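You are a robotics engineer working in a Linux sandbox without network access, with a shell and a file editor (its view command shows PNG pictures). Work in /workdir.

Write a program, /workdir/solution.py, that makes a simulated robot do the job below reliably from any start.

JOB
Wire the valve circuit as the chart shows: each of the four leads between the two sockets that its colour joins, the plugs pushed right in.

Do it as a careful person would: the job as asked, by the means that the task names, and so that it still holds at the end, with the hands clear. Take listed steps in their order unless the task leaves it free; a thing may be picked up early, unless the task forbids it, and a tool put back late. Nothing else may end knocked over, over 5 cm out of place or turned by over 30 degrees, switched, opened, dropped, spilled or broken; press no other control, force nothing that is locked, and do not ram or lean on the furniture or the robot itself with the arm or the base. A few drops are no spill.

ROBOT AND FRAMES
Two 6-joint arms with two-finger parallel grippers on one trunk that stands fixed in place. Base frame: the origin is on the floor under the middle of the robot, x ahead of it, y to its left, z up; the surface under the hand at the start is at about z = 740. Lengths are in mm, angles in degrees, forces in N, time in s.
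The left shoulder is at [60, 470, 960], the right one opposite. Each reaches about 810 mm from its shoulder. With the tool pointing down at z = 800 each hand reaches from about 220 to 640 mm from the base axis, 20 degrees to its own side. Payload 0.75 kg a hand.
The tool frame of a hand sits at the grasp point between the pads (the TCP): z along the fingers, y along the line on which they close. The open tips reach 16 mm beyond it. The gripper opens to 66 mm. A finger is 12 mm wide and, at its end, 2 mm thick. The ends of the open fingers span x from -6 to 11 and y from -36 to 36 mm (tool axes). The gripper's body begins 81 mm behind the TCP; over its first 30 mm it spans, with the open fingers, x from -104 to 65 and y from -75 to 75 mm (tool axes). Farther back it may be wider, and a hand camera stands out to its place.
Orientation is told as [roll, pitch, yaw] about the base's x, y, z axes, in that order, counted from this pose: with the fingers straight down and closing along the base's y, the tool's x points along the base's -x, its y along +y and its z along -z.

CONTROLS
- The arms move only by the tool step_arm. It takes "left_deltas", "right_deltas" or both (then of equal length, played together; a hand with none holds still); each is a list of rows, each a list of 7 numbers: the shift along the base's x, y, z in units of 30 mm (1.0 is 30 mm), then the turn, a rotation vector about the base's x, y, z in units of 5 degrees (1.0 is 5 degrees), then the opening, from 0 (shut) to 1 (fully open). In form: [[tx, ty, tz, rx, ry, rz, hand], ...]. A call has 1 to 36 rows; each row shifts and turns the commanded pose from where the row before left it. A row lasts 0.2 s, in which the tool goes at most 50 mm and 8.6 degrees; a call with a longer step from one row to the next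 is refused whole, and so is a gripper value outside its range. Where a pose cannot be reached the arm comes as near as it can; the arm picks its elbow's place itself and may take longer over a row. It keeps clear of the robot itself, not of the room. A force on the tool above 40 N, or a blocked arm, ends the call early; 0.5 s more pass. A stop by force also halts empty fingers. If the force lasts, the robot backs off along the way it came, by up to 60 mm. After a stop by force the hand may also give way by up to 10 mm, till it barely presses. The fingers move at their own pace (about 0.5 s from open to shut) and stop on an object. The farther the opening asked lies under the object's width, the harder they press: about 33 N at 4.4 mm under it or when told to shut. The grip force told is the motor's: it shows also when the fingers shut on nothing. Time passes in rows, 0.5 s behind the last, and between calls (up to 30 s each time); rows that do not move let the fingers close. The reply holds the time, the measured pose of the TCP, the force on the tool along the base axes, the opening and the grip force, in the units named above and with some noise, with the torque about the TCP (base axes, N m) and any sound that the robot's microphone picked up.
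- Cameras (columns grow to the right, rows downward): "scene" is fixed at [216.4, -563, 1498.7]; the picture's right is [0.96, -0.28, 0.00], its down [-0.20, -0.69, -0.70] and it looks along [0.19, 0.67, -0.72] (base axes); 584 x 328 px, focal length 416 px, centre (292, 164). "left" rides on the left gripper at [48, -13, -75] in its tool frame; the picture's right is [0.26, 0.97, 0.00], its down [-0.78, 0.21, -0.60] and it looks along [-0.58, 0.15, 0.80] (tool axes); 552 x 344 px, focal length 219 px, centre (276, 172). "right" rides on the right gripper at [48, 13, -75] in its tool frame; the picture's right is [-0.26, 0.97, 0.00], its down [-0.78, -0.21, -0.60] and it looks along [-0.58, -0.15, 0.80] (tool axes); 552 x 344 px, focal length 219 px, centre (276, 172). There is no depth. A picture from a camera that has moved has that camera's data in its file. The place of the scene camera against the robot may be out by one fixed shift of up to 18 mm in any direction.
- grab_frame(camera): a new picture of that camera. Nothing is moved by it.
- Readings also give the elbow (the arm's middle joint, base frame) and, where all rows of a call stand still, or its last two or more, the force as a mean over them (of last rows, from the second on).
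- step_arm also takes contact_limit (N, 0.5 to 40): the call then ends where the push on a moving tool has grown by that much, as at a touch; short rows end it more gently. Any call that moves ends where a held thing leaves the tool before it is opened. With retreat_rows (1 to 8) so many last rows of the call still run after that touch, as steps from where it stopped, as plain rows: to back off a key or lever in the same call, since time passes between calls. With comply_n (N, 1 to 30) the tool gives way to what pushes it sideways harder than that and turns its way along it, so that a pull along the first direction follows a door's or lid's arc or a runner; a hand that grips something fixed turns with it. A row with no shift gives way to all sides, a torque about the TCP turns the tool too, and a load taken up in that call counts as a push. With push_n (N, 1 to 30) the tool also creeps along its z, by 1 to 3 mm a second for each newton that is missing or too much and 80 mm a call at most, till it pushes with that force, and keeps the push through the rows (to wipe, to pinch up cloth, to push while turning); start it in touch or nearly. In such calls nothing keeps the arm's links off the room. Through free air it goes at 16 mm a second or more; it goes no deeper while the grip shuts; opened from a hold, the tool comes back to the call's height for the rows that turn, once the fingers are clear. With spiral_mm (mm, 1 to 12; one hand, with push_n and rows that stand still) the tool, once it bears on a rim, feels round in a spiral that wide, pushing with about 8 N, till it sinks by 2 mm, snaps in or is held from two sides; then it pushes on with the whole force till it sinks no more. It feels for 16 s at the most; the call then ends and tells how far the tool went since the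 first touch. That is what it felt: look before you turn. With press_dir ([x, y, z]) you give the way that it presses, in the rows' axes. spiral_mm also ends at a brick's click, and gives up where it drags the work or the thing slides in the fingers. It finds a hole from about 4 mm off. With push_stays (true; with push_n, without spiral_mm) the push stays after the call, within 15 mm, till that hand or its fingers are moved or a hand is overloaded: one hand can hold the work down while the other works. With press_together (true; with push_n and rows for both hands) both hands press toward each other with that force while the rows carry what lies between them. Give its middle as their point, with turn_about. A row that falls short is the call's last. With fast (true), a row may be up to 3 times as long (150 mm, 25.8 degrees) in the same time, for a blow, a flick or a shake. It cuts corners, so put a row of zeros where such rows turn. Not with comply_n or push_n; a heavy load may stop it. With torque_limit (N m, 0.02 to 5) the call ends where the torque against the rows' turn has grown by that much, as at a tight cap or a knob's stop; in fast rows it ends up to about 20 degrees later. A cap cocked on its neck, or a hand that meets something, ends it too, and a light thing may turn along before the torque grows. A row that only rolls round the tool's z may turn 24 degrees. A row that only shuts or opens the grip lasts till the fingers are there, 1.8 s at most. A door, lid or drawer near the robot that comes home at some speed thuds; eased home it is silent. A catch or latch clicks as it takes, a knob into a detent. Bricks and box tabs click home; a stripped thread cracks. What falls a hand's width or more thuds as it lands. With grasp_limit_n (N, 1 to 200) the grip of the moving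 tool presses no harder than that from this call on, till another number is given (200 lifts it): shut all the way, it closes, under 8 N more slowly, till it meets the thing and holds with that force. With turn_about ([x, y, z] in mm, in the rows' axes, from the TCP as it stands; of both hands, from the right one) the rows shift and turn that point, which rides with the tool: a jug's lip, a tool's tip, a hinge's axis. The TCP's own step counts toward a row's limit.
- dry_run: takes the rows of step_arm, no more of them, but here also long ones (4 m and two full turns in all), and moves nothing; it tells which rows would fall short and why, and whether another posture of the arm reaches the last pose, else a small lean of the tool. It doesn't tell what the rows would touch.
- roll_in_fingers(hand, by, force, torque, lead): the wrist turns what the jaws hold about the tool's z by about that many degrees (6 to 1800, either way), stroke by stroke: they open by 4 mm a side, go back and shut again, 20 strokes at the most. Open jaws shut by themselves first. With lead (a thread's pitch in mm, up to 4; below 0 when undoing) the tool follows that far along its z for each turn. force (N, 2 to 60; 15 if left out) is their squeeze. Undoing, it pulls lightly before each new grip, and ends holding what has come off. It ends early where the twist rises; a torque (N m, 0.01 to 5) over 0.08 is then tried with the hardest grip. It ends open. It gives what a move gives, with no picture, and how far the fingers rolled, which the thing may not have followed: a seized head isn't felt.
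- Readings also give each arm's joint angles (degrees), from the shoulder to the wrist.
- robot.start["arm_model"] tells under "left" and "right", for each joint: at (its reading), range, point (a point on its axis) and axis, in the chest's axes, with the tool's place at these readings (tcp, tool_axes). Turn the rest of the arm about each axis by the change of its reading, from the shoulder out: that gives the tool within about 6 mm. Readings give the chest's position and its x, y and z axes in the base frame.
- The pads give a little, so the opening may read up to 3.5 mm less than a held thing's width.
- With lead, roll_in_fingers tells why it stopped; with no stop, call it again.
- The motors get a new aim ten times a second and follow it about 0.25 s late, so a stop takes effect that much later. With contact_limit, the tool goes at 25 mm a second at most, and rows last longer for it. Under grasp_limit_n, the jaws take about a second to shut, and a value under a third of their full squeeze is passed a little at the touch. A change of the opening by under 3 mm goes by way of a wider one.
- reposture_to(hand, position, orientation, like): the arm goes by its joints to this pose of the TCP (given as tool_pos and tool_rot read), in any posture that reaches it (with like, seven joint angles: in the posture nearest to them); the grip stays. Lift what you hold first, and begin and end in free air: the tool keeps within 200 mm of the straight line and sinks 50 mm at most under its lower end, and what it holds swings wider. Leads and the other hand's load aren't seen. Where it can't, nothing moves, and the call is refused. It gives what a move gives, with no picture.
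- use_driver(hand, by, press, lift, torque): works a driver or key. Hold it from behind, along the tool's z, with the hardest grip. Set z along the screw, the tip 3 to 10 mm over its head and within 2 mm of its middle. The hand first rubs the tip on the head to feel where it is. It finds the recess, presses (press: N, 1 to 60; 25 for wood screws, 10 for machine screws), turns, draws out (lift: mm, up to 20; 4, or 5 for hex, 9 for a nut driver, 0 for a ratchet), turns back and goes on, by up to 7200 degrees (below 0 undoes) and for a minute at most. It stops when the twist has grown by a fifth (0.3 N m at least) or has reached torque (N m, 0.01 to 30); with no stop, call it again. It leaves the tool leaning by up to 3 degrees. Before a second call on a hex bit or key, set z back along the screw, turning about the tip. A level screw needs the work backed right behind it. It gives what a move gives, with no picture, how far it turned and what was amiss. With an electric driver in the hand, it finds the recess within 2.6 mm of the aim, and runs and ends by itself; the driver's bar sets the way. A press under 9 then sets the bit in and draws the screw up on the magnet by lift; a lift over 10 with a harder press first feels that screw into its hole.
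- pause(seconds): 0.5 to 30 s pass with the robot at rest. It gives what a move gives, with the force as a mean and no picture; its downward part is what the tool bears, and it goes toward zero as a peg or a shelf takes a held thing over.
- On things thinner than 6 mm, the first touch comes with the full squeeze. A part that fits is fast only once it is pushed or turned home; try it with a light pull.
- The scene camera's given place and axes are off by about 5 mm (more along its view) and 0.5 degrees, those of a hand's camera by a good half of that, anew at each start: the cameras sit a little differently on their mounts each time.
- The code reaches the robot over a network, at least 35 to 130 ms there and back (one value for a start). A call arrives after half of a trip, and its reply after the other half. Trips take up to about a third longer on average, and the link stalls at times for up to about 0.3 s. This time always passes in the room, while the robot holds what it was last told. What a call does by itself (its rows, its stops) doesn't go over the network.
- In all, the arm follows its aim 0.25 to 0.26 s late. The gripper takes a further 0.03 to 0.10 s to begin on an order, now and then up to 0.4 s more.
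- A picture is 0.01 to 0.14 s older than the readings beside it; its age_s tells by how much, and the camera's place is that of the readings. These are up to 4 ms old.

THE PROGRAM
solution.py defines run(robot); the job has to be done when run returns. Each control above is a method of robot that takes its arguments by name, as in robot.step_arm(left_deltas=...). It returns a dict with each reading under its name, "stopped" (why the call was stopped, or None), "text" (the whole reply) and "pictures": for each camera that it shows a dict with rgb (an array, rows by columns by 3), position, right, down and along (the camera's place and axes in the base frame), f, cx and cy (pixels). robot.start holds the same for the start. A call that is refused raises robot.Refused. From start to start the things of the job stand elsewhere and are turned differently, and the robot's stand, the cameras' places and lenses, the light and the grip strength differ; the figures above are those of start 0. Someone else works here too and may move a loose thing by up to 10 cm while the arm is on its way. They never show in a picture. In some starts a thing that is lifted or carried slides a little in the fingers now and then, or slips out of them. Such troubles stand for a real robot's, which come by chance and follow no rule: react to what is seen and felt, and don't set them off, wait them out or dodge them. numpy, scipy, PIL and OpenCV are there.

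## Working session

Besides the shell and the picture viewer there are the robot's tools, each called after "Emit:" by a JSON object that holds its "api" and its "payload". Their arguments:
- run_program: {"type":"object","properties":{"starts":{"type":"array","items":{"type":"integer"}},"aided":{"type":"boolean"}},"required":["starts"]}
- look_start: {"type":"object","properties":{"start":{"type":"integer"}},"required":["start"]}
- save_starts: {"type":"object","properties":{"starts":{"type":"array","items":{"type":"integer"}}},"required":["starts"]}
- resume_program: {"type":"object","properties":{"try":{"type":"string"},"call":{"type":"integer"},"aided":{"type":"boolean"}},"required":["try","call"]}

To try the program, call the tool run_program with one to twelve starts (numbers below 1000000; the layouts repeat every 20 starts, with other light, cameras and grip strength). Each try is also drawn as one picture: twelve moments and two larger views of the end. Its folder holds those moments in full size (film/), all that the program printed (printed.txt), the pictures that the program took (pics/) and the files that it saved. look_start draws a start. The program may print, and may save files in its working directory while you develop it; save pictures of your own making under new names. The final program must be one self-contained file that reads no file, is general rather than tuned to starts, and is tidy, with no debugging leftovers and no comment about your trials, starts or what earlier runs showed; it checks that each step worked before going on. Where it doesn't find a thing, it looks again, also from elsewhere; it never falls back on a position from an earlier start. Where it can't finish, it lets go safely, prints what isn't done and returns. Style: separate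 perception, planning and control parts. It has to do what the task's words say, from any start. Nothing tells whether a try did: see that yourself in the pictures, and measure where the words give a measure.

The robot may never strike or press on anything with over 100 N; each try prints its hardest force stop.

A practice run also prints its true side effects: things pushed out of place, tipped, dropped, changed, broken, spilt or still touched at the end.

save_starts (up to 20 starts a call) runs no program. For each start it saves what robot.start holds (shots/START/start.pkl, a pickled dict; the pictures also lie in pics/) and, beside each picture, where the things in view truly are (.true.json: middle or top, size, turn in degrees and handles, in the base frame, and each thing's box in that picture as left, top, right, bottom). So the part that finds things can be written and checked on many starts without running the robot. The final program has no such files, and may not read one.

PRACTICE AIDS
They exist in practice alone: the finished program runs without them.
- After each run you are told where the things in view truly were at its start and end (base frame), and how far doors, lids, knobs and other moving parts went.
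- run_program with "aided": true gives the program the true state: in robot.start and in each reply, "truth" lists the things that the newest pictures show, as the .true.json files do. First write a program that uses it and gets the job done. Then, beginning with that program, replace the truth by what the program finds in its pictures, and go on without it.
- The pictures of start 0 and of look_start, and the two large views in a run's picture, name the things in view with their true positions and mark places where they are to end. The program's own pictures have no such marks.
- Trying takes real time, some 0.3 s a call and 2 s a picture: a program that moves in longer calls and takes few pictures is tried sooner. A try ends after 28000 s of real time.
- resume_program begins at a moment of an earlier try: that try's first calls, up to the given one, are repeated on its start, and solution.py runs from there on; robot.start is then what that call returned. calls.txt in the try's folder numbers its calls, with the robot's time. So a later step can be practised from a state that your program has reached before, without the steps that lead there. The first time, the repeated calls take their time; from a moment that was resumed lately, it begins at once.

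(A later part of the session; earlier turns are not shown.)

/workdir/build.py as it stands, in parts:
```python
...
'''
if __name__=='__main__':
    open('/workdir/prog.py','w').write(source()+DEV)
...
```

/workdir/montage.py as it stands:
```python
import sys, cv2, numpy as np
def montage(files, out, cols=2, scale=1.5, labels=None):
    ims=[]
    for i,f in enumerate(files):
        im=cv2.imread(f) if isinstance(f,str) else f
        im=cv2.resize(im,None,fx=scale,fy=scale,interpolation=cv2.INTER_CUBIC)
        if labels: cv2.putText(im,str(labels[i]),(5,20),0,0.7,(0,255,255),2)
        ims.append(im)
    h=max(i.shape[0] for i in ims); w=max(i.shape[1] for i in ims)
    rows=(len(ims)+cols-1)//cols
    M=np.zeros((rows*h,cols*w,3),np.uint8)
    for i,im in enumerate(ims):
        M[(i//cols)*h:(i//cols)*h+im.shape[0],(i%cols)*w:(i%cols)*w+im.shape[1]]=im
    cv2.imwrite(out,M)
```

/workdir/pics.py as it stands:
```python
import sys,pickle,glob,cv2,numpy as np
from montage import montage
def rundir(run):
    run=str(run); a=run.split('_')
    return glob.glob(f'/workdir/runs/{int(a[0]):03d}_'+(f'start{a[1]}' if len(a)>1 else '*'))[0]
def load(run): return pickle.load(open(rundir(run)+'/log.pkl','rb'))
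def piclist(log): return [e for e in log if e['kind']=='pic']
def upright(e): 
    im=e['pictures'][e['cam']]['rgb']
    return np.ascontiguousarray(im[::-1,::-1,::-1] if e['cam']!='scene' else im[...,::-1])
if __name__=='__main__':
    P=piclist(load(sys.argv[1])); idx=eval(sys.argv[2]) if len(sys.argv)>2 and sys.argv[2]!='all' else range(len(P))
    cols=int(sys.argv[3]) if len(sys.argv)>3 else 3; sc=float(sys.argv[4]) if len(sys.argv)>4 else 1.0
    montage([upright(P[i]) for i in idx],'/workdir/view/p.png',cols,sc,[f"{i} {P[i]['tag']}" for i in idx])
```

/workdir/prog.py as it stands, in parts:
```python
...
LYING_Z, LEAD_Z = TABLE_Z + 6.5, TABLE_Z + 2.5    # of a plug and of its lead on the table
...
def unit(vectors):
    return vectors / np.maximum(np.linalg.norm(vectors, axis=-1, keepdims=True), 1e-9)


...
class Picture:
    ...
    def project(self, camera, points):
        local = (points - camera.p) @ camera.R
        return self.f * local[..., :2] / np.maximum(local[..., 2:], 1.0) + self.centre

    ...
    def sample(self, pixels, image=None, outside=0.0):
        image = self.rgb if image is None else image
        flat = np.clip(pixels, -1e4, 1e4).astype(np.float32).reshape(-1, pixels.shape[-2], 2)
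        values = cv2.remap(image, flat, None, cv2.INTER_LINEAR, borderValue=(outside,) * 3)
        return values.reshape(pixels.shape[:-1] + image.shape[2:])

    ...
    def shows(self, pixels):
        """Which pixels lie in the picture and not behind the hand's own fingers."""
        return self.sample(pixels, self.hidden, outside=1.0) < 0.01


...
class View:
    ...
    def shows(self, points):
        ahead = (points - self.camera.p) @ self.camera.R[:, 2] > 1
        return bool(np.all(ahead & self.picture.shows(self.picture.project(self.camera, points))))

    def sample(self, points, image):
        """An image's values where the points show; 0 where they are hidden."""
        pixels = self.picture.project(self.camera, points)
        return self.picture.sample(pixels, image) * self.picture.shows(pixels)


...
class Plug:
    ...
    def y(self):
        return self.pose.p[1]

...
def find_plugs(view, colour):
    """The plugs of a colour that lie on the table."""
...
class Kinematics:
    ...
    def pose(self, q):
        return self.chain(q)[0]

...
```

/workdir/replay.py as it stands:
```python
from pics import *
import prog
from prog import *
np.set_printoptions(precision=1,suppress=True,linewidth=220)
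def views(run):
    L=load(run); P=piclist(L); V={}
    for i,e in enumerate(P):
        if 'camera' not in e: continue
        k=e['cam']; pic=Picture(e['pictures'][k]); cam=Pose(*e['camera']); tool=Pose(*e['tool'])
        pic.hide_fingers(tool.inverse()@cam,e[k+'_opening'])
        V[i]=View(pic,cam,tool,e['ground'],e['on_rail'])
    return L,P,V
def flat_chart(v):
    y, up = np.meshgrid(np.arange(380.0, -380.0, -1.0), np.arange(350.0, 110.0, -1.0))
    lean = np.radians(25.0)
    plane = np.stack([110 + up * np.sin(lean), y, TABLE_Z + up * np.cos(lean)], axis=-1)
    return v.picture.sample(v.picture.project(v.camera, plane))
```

View /workdir/view/p.png

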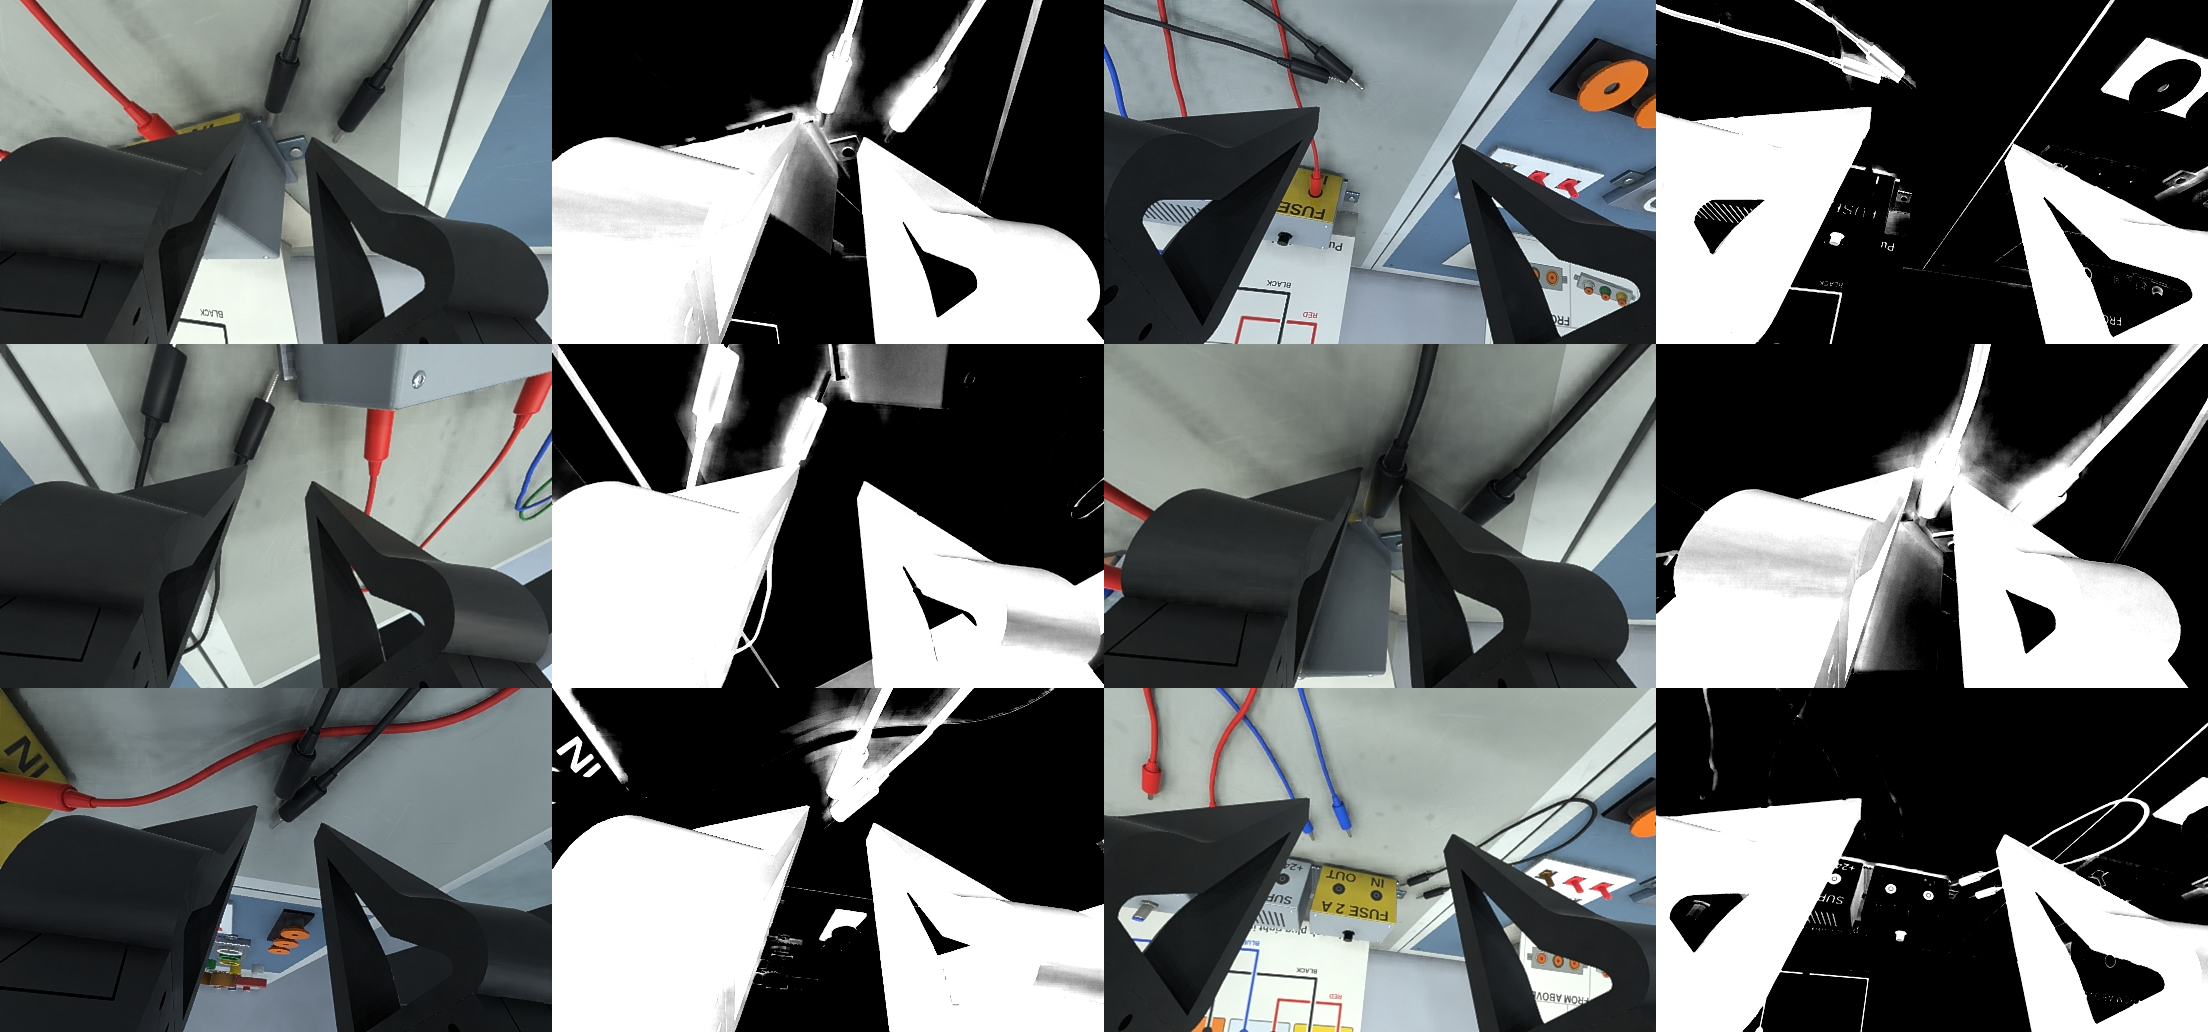

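```bash
cd /workdir && cat > t_black2.py <<'EOF'
import sys,glob,os
from replay import *
import cv2
rows=[]
for d in sorted(glob.glob('runs/01[678]_*')):
    run=str(int(d[5:8]))+'_'+d.split('start')[1]
    try: L,P,V=views(run)
    except Exception as e: print(run,e); continue
    keys=list(V)
    if run in('18_7',): keys=keys[:92]
    if run in('18_15',): keys=keys[:66]+keys[134:]
    acc={}
    for i in keys:
        v=V[i]
        for p in find_plugs(v,'black'):
            if p.likeness<0.36: continue
            dist=np.linalg.norm(p.pose.p-v.camera.p)
            ratio=((v.picture.rgb+6)/(v.ground+6)).max(axis=2).astype(np.float32)
            across=unit(np.cross(p.pose.R[:,0],p.pose.p-v.camera.p))
            def S(xs,ys):
                pts=np.array([p.pose.p+x*p.pose.R[:,0]+y*across for x in xs for y in ys])
                px=v.picture.project(v.camera,pts); ok=v.picture.shows(px)
                return v.picture.sample(px,ratio)[ok]
            body=S(range(-12,13,2),(-4,-2,0,2,4)); bes=S(range(-12,13,2),(-10,-8.5,8.5,10)); lead=S(range(-32,-26),(0,))
            if len(body)<20 or len(bes)<20: continue
            acc.setdefault('near' if dist<190 else 'far',[]).append((np.percentile(body,50),np.percentile(body,92),np.percentile(bes,15),np.percentile(bes,50),np.median(lead) if len(lead) else np.nan))
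    for k,a in acc.items():
        a=np.array(a); print(run,k,len(a),'body50 %.2f/%.2f body92 %.2f/%.2f | bes15 %.2f/%.2f bes50 %.2f/%.2f lead %.2f/%.2f'%(np.median(a[:,0]),a[:,0].max(),np.median(a[:,1]),a[:,1].max(),np.median(a[:,2]),a[:,2].min(),np.median(a[:,3]),a[:,3].min(),np.nanmedian(a[:,4]),np.nanmax(a[:,4])))
EOF
time python3 t_black2.py
```

```text
16_1 far 11 body50 0.23/0.28 body92 0.33/0.63 | bes15 0.58/0.33 bes50 0.84/0.66 lead 0.28/0.38
16_1 near 5 body50 0.21/0.22 body92 0.24/0.25 | bes15 0.53/0.49 bes50 0.58/0.56 lead 0.32/0.34
16_2 far 14 body50 0.24/0.28 body92 0.32/0.80 | bes15 0.65/0.52 bes50 0.90/0.79 lead 0.27/0.34
16_2 near 7 body50 0.27/0.29 body92 0.30/0.31 | bes15 0.54/0.41 bes50 0.70/0.59 lead 0.36/0.42
16_3 far 8 body50 0.23/0.38 body92 0.33/0.49 | bes15 0.58/0.28 bes50 0.85/0.47 lead 0.31/0.87
16_3 near 8 body50 0.23/0.31 body92 0.26/0.52 | bes15 0.52/0.21 bes50 0.68/0.38 lead 0.27/0.31
16_4 far 14 body50 0.34/0.45 body92 0.42/0.66 | bes15 0.73/0.39 bes50 0.93/0.84 lead 0.32/0.41
16_4 near 11 body50 0.28/0.35 body92 0.31/0.43 | bes15 0.63/0.46 bes50 0.76/0.58 lead 0.33/0.37
17_0 far 17 body50 0.26/0.31 body92 0.34/0.45 | bes15 0.70/0.54 bes50 0.87/0.73 lead 0.32/0.47
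17_0 near 25 body50 0.27/0.34 body92 0.33/0.48 | bes15 0.57/0.41 bes50 0.82/0.57 lead 0.32/0.49
17_4 far 21 body50 0.31/0.36 body92 0.37/0.47 | bes15 0.72/0.63 bes50 0.91/0.79 lead 0.33/0.44
17_4 near 9 body50 0.29/0.34 body92 0.33/0.43 | bes15 0.60/0.48 bes50 0.88/0.61 lead 0.31/0.33
18_15 far 29 body50 0.24/0.29 body92 0.33/0.58 | bes15 0.72/0.54 bes50 0.88/0.74 lead 0.30/0.38
18_15 near 16 body50 0.25/0.27 body92 0.31/0.44 | bes15 0.57/0.41 bes50 0.66/0.57 lead 0.32/0.38
18_24 far 19 body50 0.31/0.37 body92 0.38/0.45 | bes15 0.72/0.51 bes50 0.88/0.77 lead 0.29/0.36
18_24 near 12 body50 0.32/0.41 body92 0.38/0.56 | bes15 0.65/0.48 bes50 0.96/0.62 lead 0.32/0.38
18_7 far 37 body50 0.26/0.31 body92 0.36/0.93 | bes15 0.64/0.17 bes50 0.78/0.56 lead 0.33/0.84
18_7 near 25 body50 0.25/0.34 body92 0.32/0.42 | bes15 0.62/0.22 bes50 0.79/0.55 lead 0.30/0.87
18_9 far 22 body50 0.25/0.36 body92 0.35/0.65 | bes15 0.65/0.47 bes50 0.86/0.67 lead 0.31/0.68
18_9 near 25 body50 0.23/0.28 body92 0.28/0.40 | bes15 0.49/0.19 bes50 0.72/0.38 lead 0.30/1.02
real	1m3.553s
user	1m1.539s
sys	0m1.822s
```

```bash
cd /workdir && cat > t_black3.py <<'EOF'
import sys,glob,os
from replay import *
import prog
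orig=prog.colour_share
def variant(hi,w):
    def f(rgb,colour,ground):
        if colour!='black': return orig(rgb,colour,ground)
        r, g, b = np.moveaxis((rgb + 6.0) / (ground + 6.0), -1, 0)
        top, low = np.maximum(np.maximum(r, g), b), np.minimum(np.minimum(r, g), b)
        return np.clip((hi - top) / w, 0, 1) * np.clip((0.26 - top + low) / 0.12, 0, 1)
    return f
for run in sys.argv[1:]:
    L,P,V=views(run)
    keys=list(V)
    if run in('18_7',): keys=keys[:92]
    if run in('18_15',): keys=keys[:66]+keys[134:]
    res={}
    for name,(hi,w) in dict(a=(.7,.36),b=(.6,.26),c=(.55,.22)).items():
        prog.colour_share=variant(hi,w)
        for i in keys:
            v=V[i]; v.__dict__.pop('shares',None)
            res[name,i]=find_plugs(v,'black')
        al=[p.likeness for i in keys for p in res[name,i]]
        fing=np.median([np.median(((V[i].picture.rgb+6)/(V[i].ground+6)).max(axis=2)[V[i].picture.hidden>0.5]) for i in keys])
        print(run,name,len(al),'mean %.2f'%np.mean(al),'n>0.6',sum(a>0.6 for a in al),'finger %.2f'%fing)
    for i in keys:
        if len({len(res[n,i]) for n in 'abc'})>1: print('  ',i,*[[(*p.pose.p[:2].round().astype(int).tolist(),round(p.pose.heading),round(float(p.likeness),2)) for p in res[n,i]] for n in 'abc'],sep=' | ')
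EOF
(python3 t_black3.py 18_15 18_24 17_0 > /tmp/a.txt &  python3 t_black3.py 18_7 18_9 16_4 > /tmp/b.txt; wait); cat /tmp/a.txt /tmp/b.txt | cut -c1-230
```

```text
18_15 a 45 mean 0.73 n>0.6 33 finger 0.27
18_15 b 45 mean 0.78 n>0.6 37 finger 0.27
18_15 c 45 mean 0.81 n>0.6 40 finger 0.27
   | 20 | [(-8, 270, -36, 0.61), (16, 311, -35, 0.42)] | [(-14, 274, -37, 0.58), (16, 311, -35, 0.39)] | [(-8, 270, -36, 0.58)]
   | 27 | [(20, 309, -35, 0.55)] | [] | []
   | 44 | [(17, 307, -23, 0.45), (-18, 275, 157, 0.44)] | [(18, 309, -37, 0.34)] | []
   | 61 | [(-6, 271, -37, 0.39), (21, 311, -37, 0.47)] | [(21, 311, -37, 0.61)] | [(21, 311, -37, 0.63)]
   | 63 | [(20, 310, -36, 0.7)] | [(20, 310, -36, 0.83), (-12, 275, 143, 0.41)] | [(19, 310, -36, 0.93), (-8, 272, -37, 0.74)]
   | 137 | [] | [(-9, 271, -37, 0.71)] | [(19, 310, -36, 0.6), (-9, 271, -37, 0.83)]
   | 139 | [] | [] | [(-176, -8, -71, 0.96)]
   | 144 | [] | [(-23, 272, 32, 0.72)] | [(-23, 272, 32, 0.75)]
18_24 a 32 mean 0.82 n>0.6 27 finger 0.27
18_24 b 30 mean 0.84 n>0.6 28 finger 0.27
18_24 c 28 mean 0.83 n>0.6 25 finger 0.27
   | 21 | [(-31, 317, 30, 0.8), (-8, 275, 30, 0.36)] | [(-31, 317, 30, 0.71)] | [(-31, 317, 31, 0.63)]
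   | 46 | [(-32, 316, 31, 0.55)] | [(-32, 316, 31, 0.43)] | []
   | 49 | [(-13, 273, 29, 0.46)] | [] | []
   | 62 | [] | [(-11, 273, 31, 0.65)] | []
   | 70 | [(-50, 273, 60, 0.32)] | [] | []
17_0 a 43 mean 0.78 n>0.6 39 finger 0.25
17_0 b 45 mean 0.81 n>0.6 39 finger 0.25
17_0 c 47 mean 0.79 n>0.6 40 finger 0.25
   | 3 | [] | [(-124, 184, -22, 0.33)] | [(-124, 184, -22, 0.32)]
   | 8 | [(-129, 185, -18, 0.63), (-146, 141, -22, 0.56)] | [(-129, 185, -21, 0.9)] | [(-129, 185, -21, 0.96), (-147, 143, -26, 0.72)]
   | 9 | [] | [] | [(-127, 185, -21, 0.63)]
   | 16 | [] | [(-144, 140, -38, 0.58)] | [(-144, 140, -38, 0.61)]
   | 27 | [(-21, 318, 12, 0.86)] | [(-21, 318, 12, 0.86), (-78, 329, -5, 0.67)] | [(-21, 318, 12, 0.83), (-78, 328, -4, 0.66)]
   | 32 | [(-78, 329, -4, 0.68), (-21, 318, 13, 0.71)] | [(-21, 318, 12, 0.69)] | [(-21, 318, 12, 0.65)]
   | 39 | [(-14, 320, 26, 0.37)] | [] | []
   | 40 | [] | [(-18, 317, 26, 0.57)] | []
   | 68 | [(-21, 319, 12, 0.61)] | [(-24, 319, 13, 0.68)] | [(-21, 319, 12, 0.64), (-78, 329, -6, 0.58)]
   | 85 | [(-25, 319, 14, 0.6)] | [] | []
   | 89 | [] | [(-80, 276, 70, 0.91)] | [(-80, 274, 70, 0.9)]
   | 93 | [] | [(-81, 276, 70, 0.59)] | [(-81, 276, 70, 0.62)]
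18_7 a 64 mean 0.74 n>0.6 52 finger 0.24
18_7 b 62 mean 0.78 n>0.6 54 finger 0.24
18_7 c 62 mean 0.77 n>0.6 53 finger 0.24
   | 6 | [(-123, 168, 34, 0.7), (-150, 208, 34, 0.32)] | [(-123, 168, 34, 0.74)] | [(-119, 171, 34, 0.68)]
   | 7 | [(-124, 171, 33, 0.62)] | [(-150, 210, 34, 0.93), (-124, 171, 34, 0.74)] | [(-124, 171, 34, 0.78), (-150, 210, 34, 0.93)]
   | 17 | [(-188, 221, 23, 0.49)] | [] | [(-192, 221, 15, 0.87)]
   | 46 | [(-68, 342, 28, 0.88), (-37, 314, 52, 0.34)] | [(-67, 342, 32, 0.89)] | [(-67, 342, 32, 0.89)]
   | 47 | [(-69, 340, 29, 0.74), (-42, 308, 52, 0.66)] | [(-69, 341, 31, 0.76), (-41, 309, 52, 0.68)] | [(-68, 341, 31, 0.69)]
18_9 a 49 mean 0.72 n>0.6 36 finger 0.27
18_9 b 51 mean 0.78 n>0.6 41 finger 0.27
18_9 c 52 mean 0.78 n>0.6 43 finger 0.27
   | 3 | [(-86, 275, -3, 0.98), (-89, 228, -3, 0.87), (66, -285, -53, 0.5)] | [(-86, 275, -3, 0.99), (-89, 228, -3, 0.89), (66, -285, -53, 0.46)] | [(-86, 275, -3, 0.98), (-89, 228, -3, 0.89)]
   | 15 | [(-85, 327, 5, 0.5)] | [(-87, 327, 6, 0.56)] | [(-87, 327, 6, 0.6), (-88, 280, -18, 0.33)]
   | 23 | [(-89, 322, 14, 0.65), (-93, 282, -5, 0.33)] | [(-89, 322, 14, 0.62), (-97, 282, -5, 0.4)] | [(-88, 324, 9, 0.5)]
   | 31 | [(-88, 324, 10, 0.92)] | [(-88, 325, 10, 0.95), (-88, 280, -15, 0.79)] | [(-88, 280, -15, 0.86)]
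   | 55 | [] | [(-99, 281, 175, 0.55)] | [(-98, 282, 168, 0.58)]
   | 57 | [(-100, 281, -179, 0.5)] | [] | [(-100, 281, 175, 0.46)]
   | 59 | [(-90, 275, -17, 0.5)] | [] | [(-88, 275, -6, 0.65)]
   | 79 | [(-90, 276, -17, 0.74)] | [(-91, 329, 14, 0.92), (-91, 276, -17, 0.9)] | [(-91, 329, 14, 0.96), (-91, 276, -17, 0.94)]
   | 80 | [(-90, 276, -16, 0.72)] | [(-91, 329, 14, 0.89), (-91, 276, -17, 0.88)] | [(-91, 329, 14, 0.95), (-91, 276, -17, 0.94)]
   | 81 | [(-90, 276, -17, 0.49)] | [(-90, 276, -17, 0.57)] | [(-91, 329, 14, 0.81), (-91, 275, -12, 0.38)]
16_4 a 25 mean 0.80 n>0.6 20 finger 0.25
16_4 b 23 mean 0.82 n>0.6 21 finger 0.25
16_4 c 22 mean 0.79 n>0.6 18 finger 0.25
   | 12 | [(93, 327, -124, 0.5)] | [] | []
   | 20 | [(-31, 314, 32, 0.69), (-11, 273, 27, 0.59)] | [(-29, 317, 30, 0.73), (-10, 273, 27, 0.63)] | [(-29, 317, 30, 0.69)]
   | 35 | [(-8, 191, 96, 0.53), (-10, 219, 95, 0.49)] | [(-8, 187, 95, 0.58)] | [(-8, 187, 95, 0.55)]
```

```bash
cd /workdir && python3 - <<'EOF'
import cv2,glob,numpy as np
fs=sorted(glob.glob('runs/018_start24/film/*.png'))
print(fs, cv2.imread(fs[0]).shape)
EOF
python3 pics.py 18_24 "[5,6,10,11,14,15,21,22,28,46,58,66]" 4 0.8
```

```text
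['runs/018_start24/film/00_0s.png', 'runs/018_start24/film/01_24s.png', 'runs/018_start24/film/02_49s.png', 'runs/018_start24/film/03_71s.png', 'runs/018_start24/film/04_93s.png', 'runs/018_start24/film/05_119s.png', 'runs/018_start24/film/06_143s.png', 'runs/018_start24/film/07_180s.png', 'runs/018_start24/film/08_227s.png', 'runs/018_start24/film/09_289s.png', 'runs/018_start24/film/10_357s.png', 'runs/018_start24/film/11_420s.png'] (400, 640, 3)
```

View /workdir/runs/018_start24/film.png

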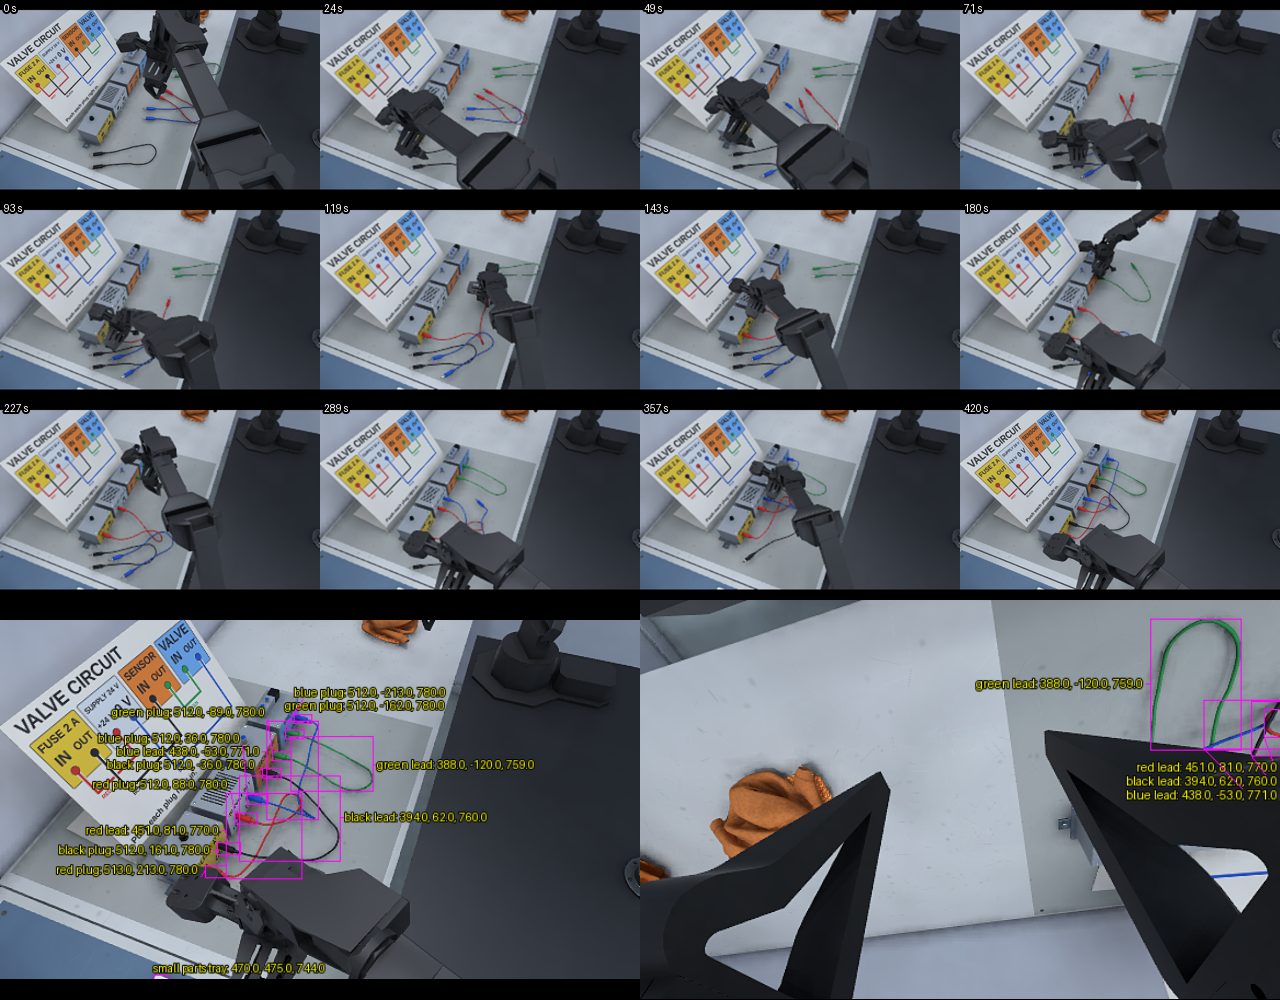

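```bash
cd /workdir && cat > t_top.py <<'EOF'
import sys
from replay import *
import cv2
def top(v,scale=2.0,x=(-360,40),y=(-400,400)):
    X,Y=np.meshgrid(np.arange(x[1],x[0],-1/scale),np.arange(y[1],y[0],-1/scale),indexing='ij')
    pts=np.stack([X,Y,np.full_like(X,LEAD_Z)],-1)
    px=v.picture.project(v.camera,pts)
    return np.clip(v.picture.sample(px),0,255).astype(np.uint8)
if __name__=='__main__':
    L,P,V=views(sys.argv[1]); idx=eval(sys.argv[2]); cols=int(sys.argv[3]); sc=float(sys.argv[4]); yr=eval(sys.argv[5]) if len(sys.argv)>5 else (-400,400)
    ims=[]
    for i in idx:
        im=top(V[i],sc,y=yr)[...,::-1].copy(); cv2.putText(im,str(i),(5,20),0,0.7,(0,255,255),2); ims.append(im)
    while len(ims)%cols: ims.append(ims[0]*0)
    cv2.imwrite('view/p.png',np.vstack([np.hstack(ims[k:k+cols]) for k in range(0,len(ims),cols)]))
EOF
python3 t_top.py 18_24 "[2,5,6,11,15,16,21,22]" 4 1.0 "(-120,380)"; ls shots/4/pics
```

```text
000_left.json
000_left.png
000_left.true.json
000_right.json
000_right.png
000_right.true.json
000_scene.json
000_scene.png
000_scene.true.json
```

View /workdir/view/p.png

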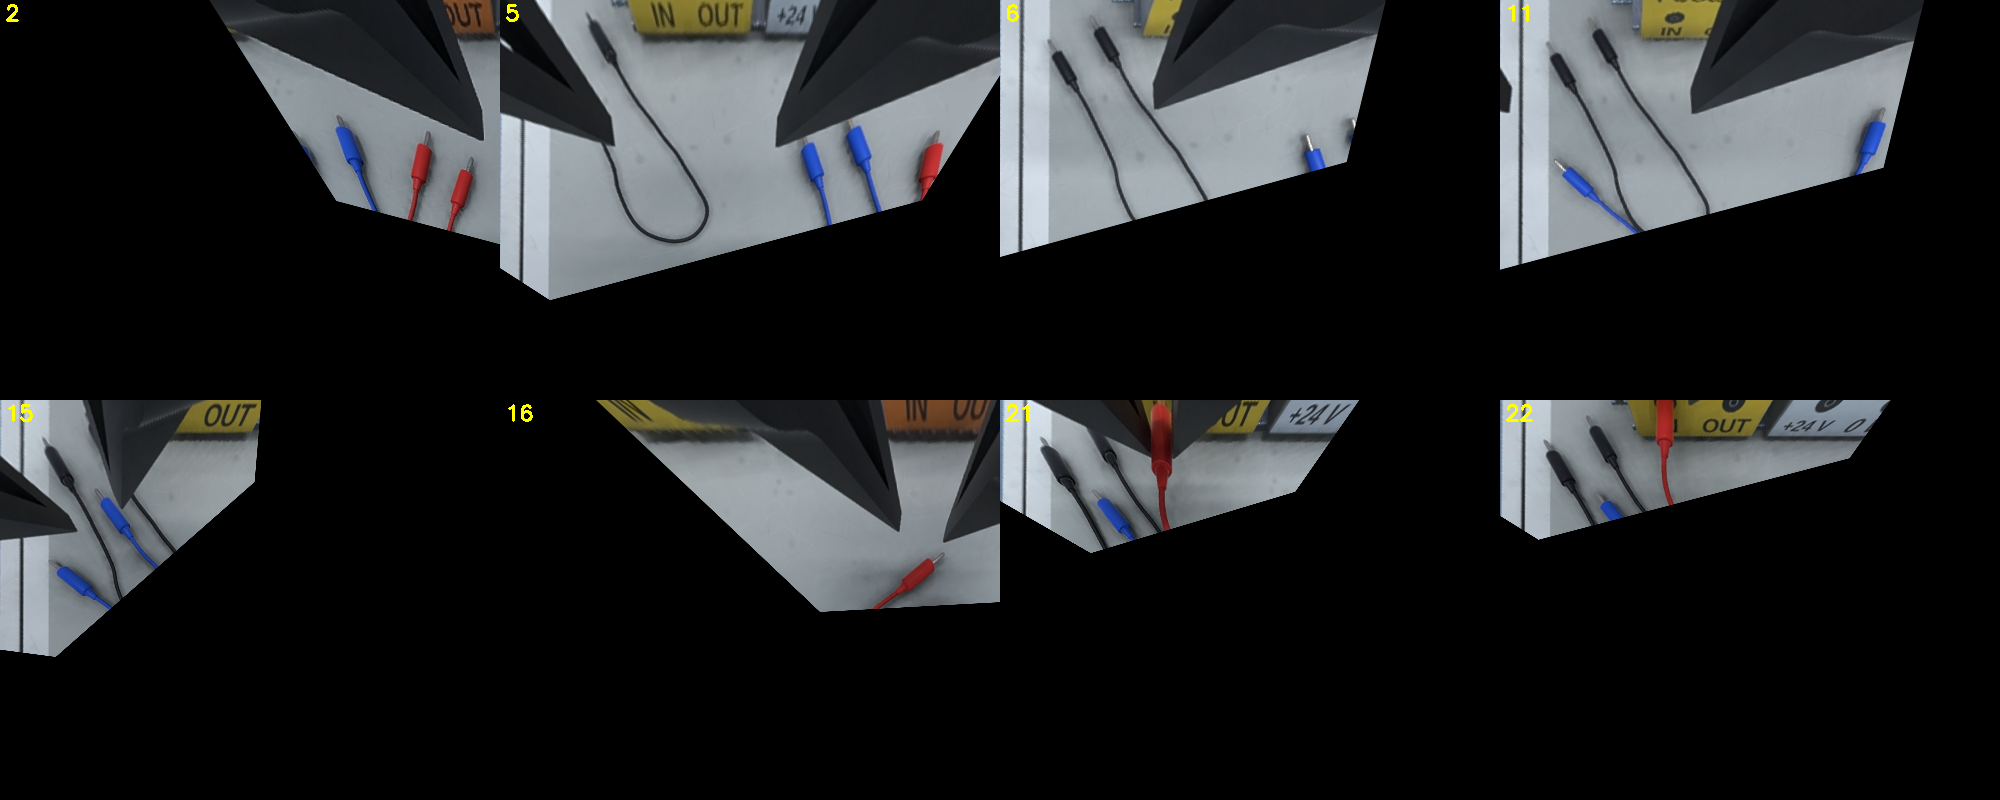

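```bash
cd /workdir && python3 - <<'EOF'
import cv2,glob,numpy as np
fs=sorted(glob.glob('runs/018_start24/film/*.png'))
ims=[cv2.resize(cv2.imread(fs[k])[120:380,170:470],None,fx=2,fy=2,interpolation=cv2.INTER_CUBIC) for k in (0,1,3,5,8,9)]
cv2.imwrite('view/p.png',np.vstack([np.hstack(ims[:3]),np.hstack(ims[3:])]))
EOF
```

```text
(no output)
```

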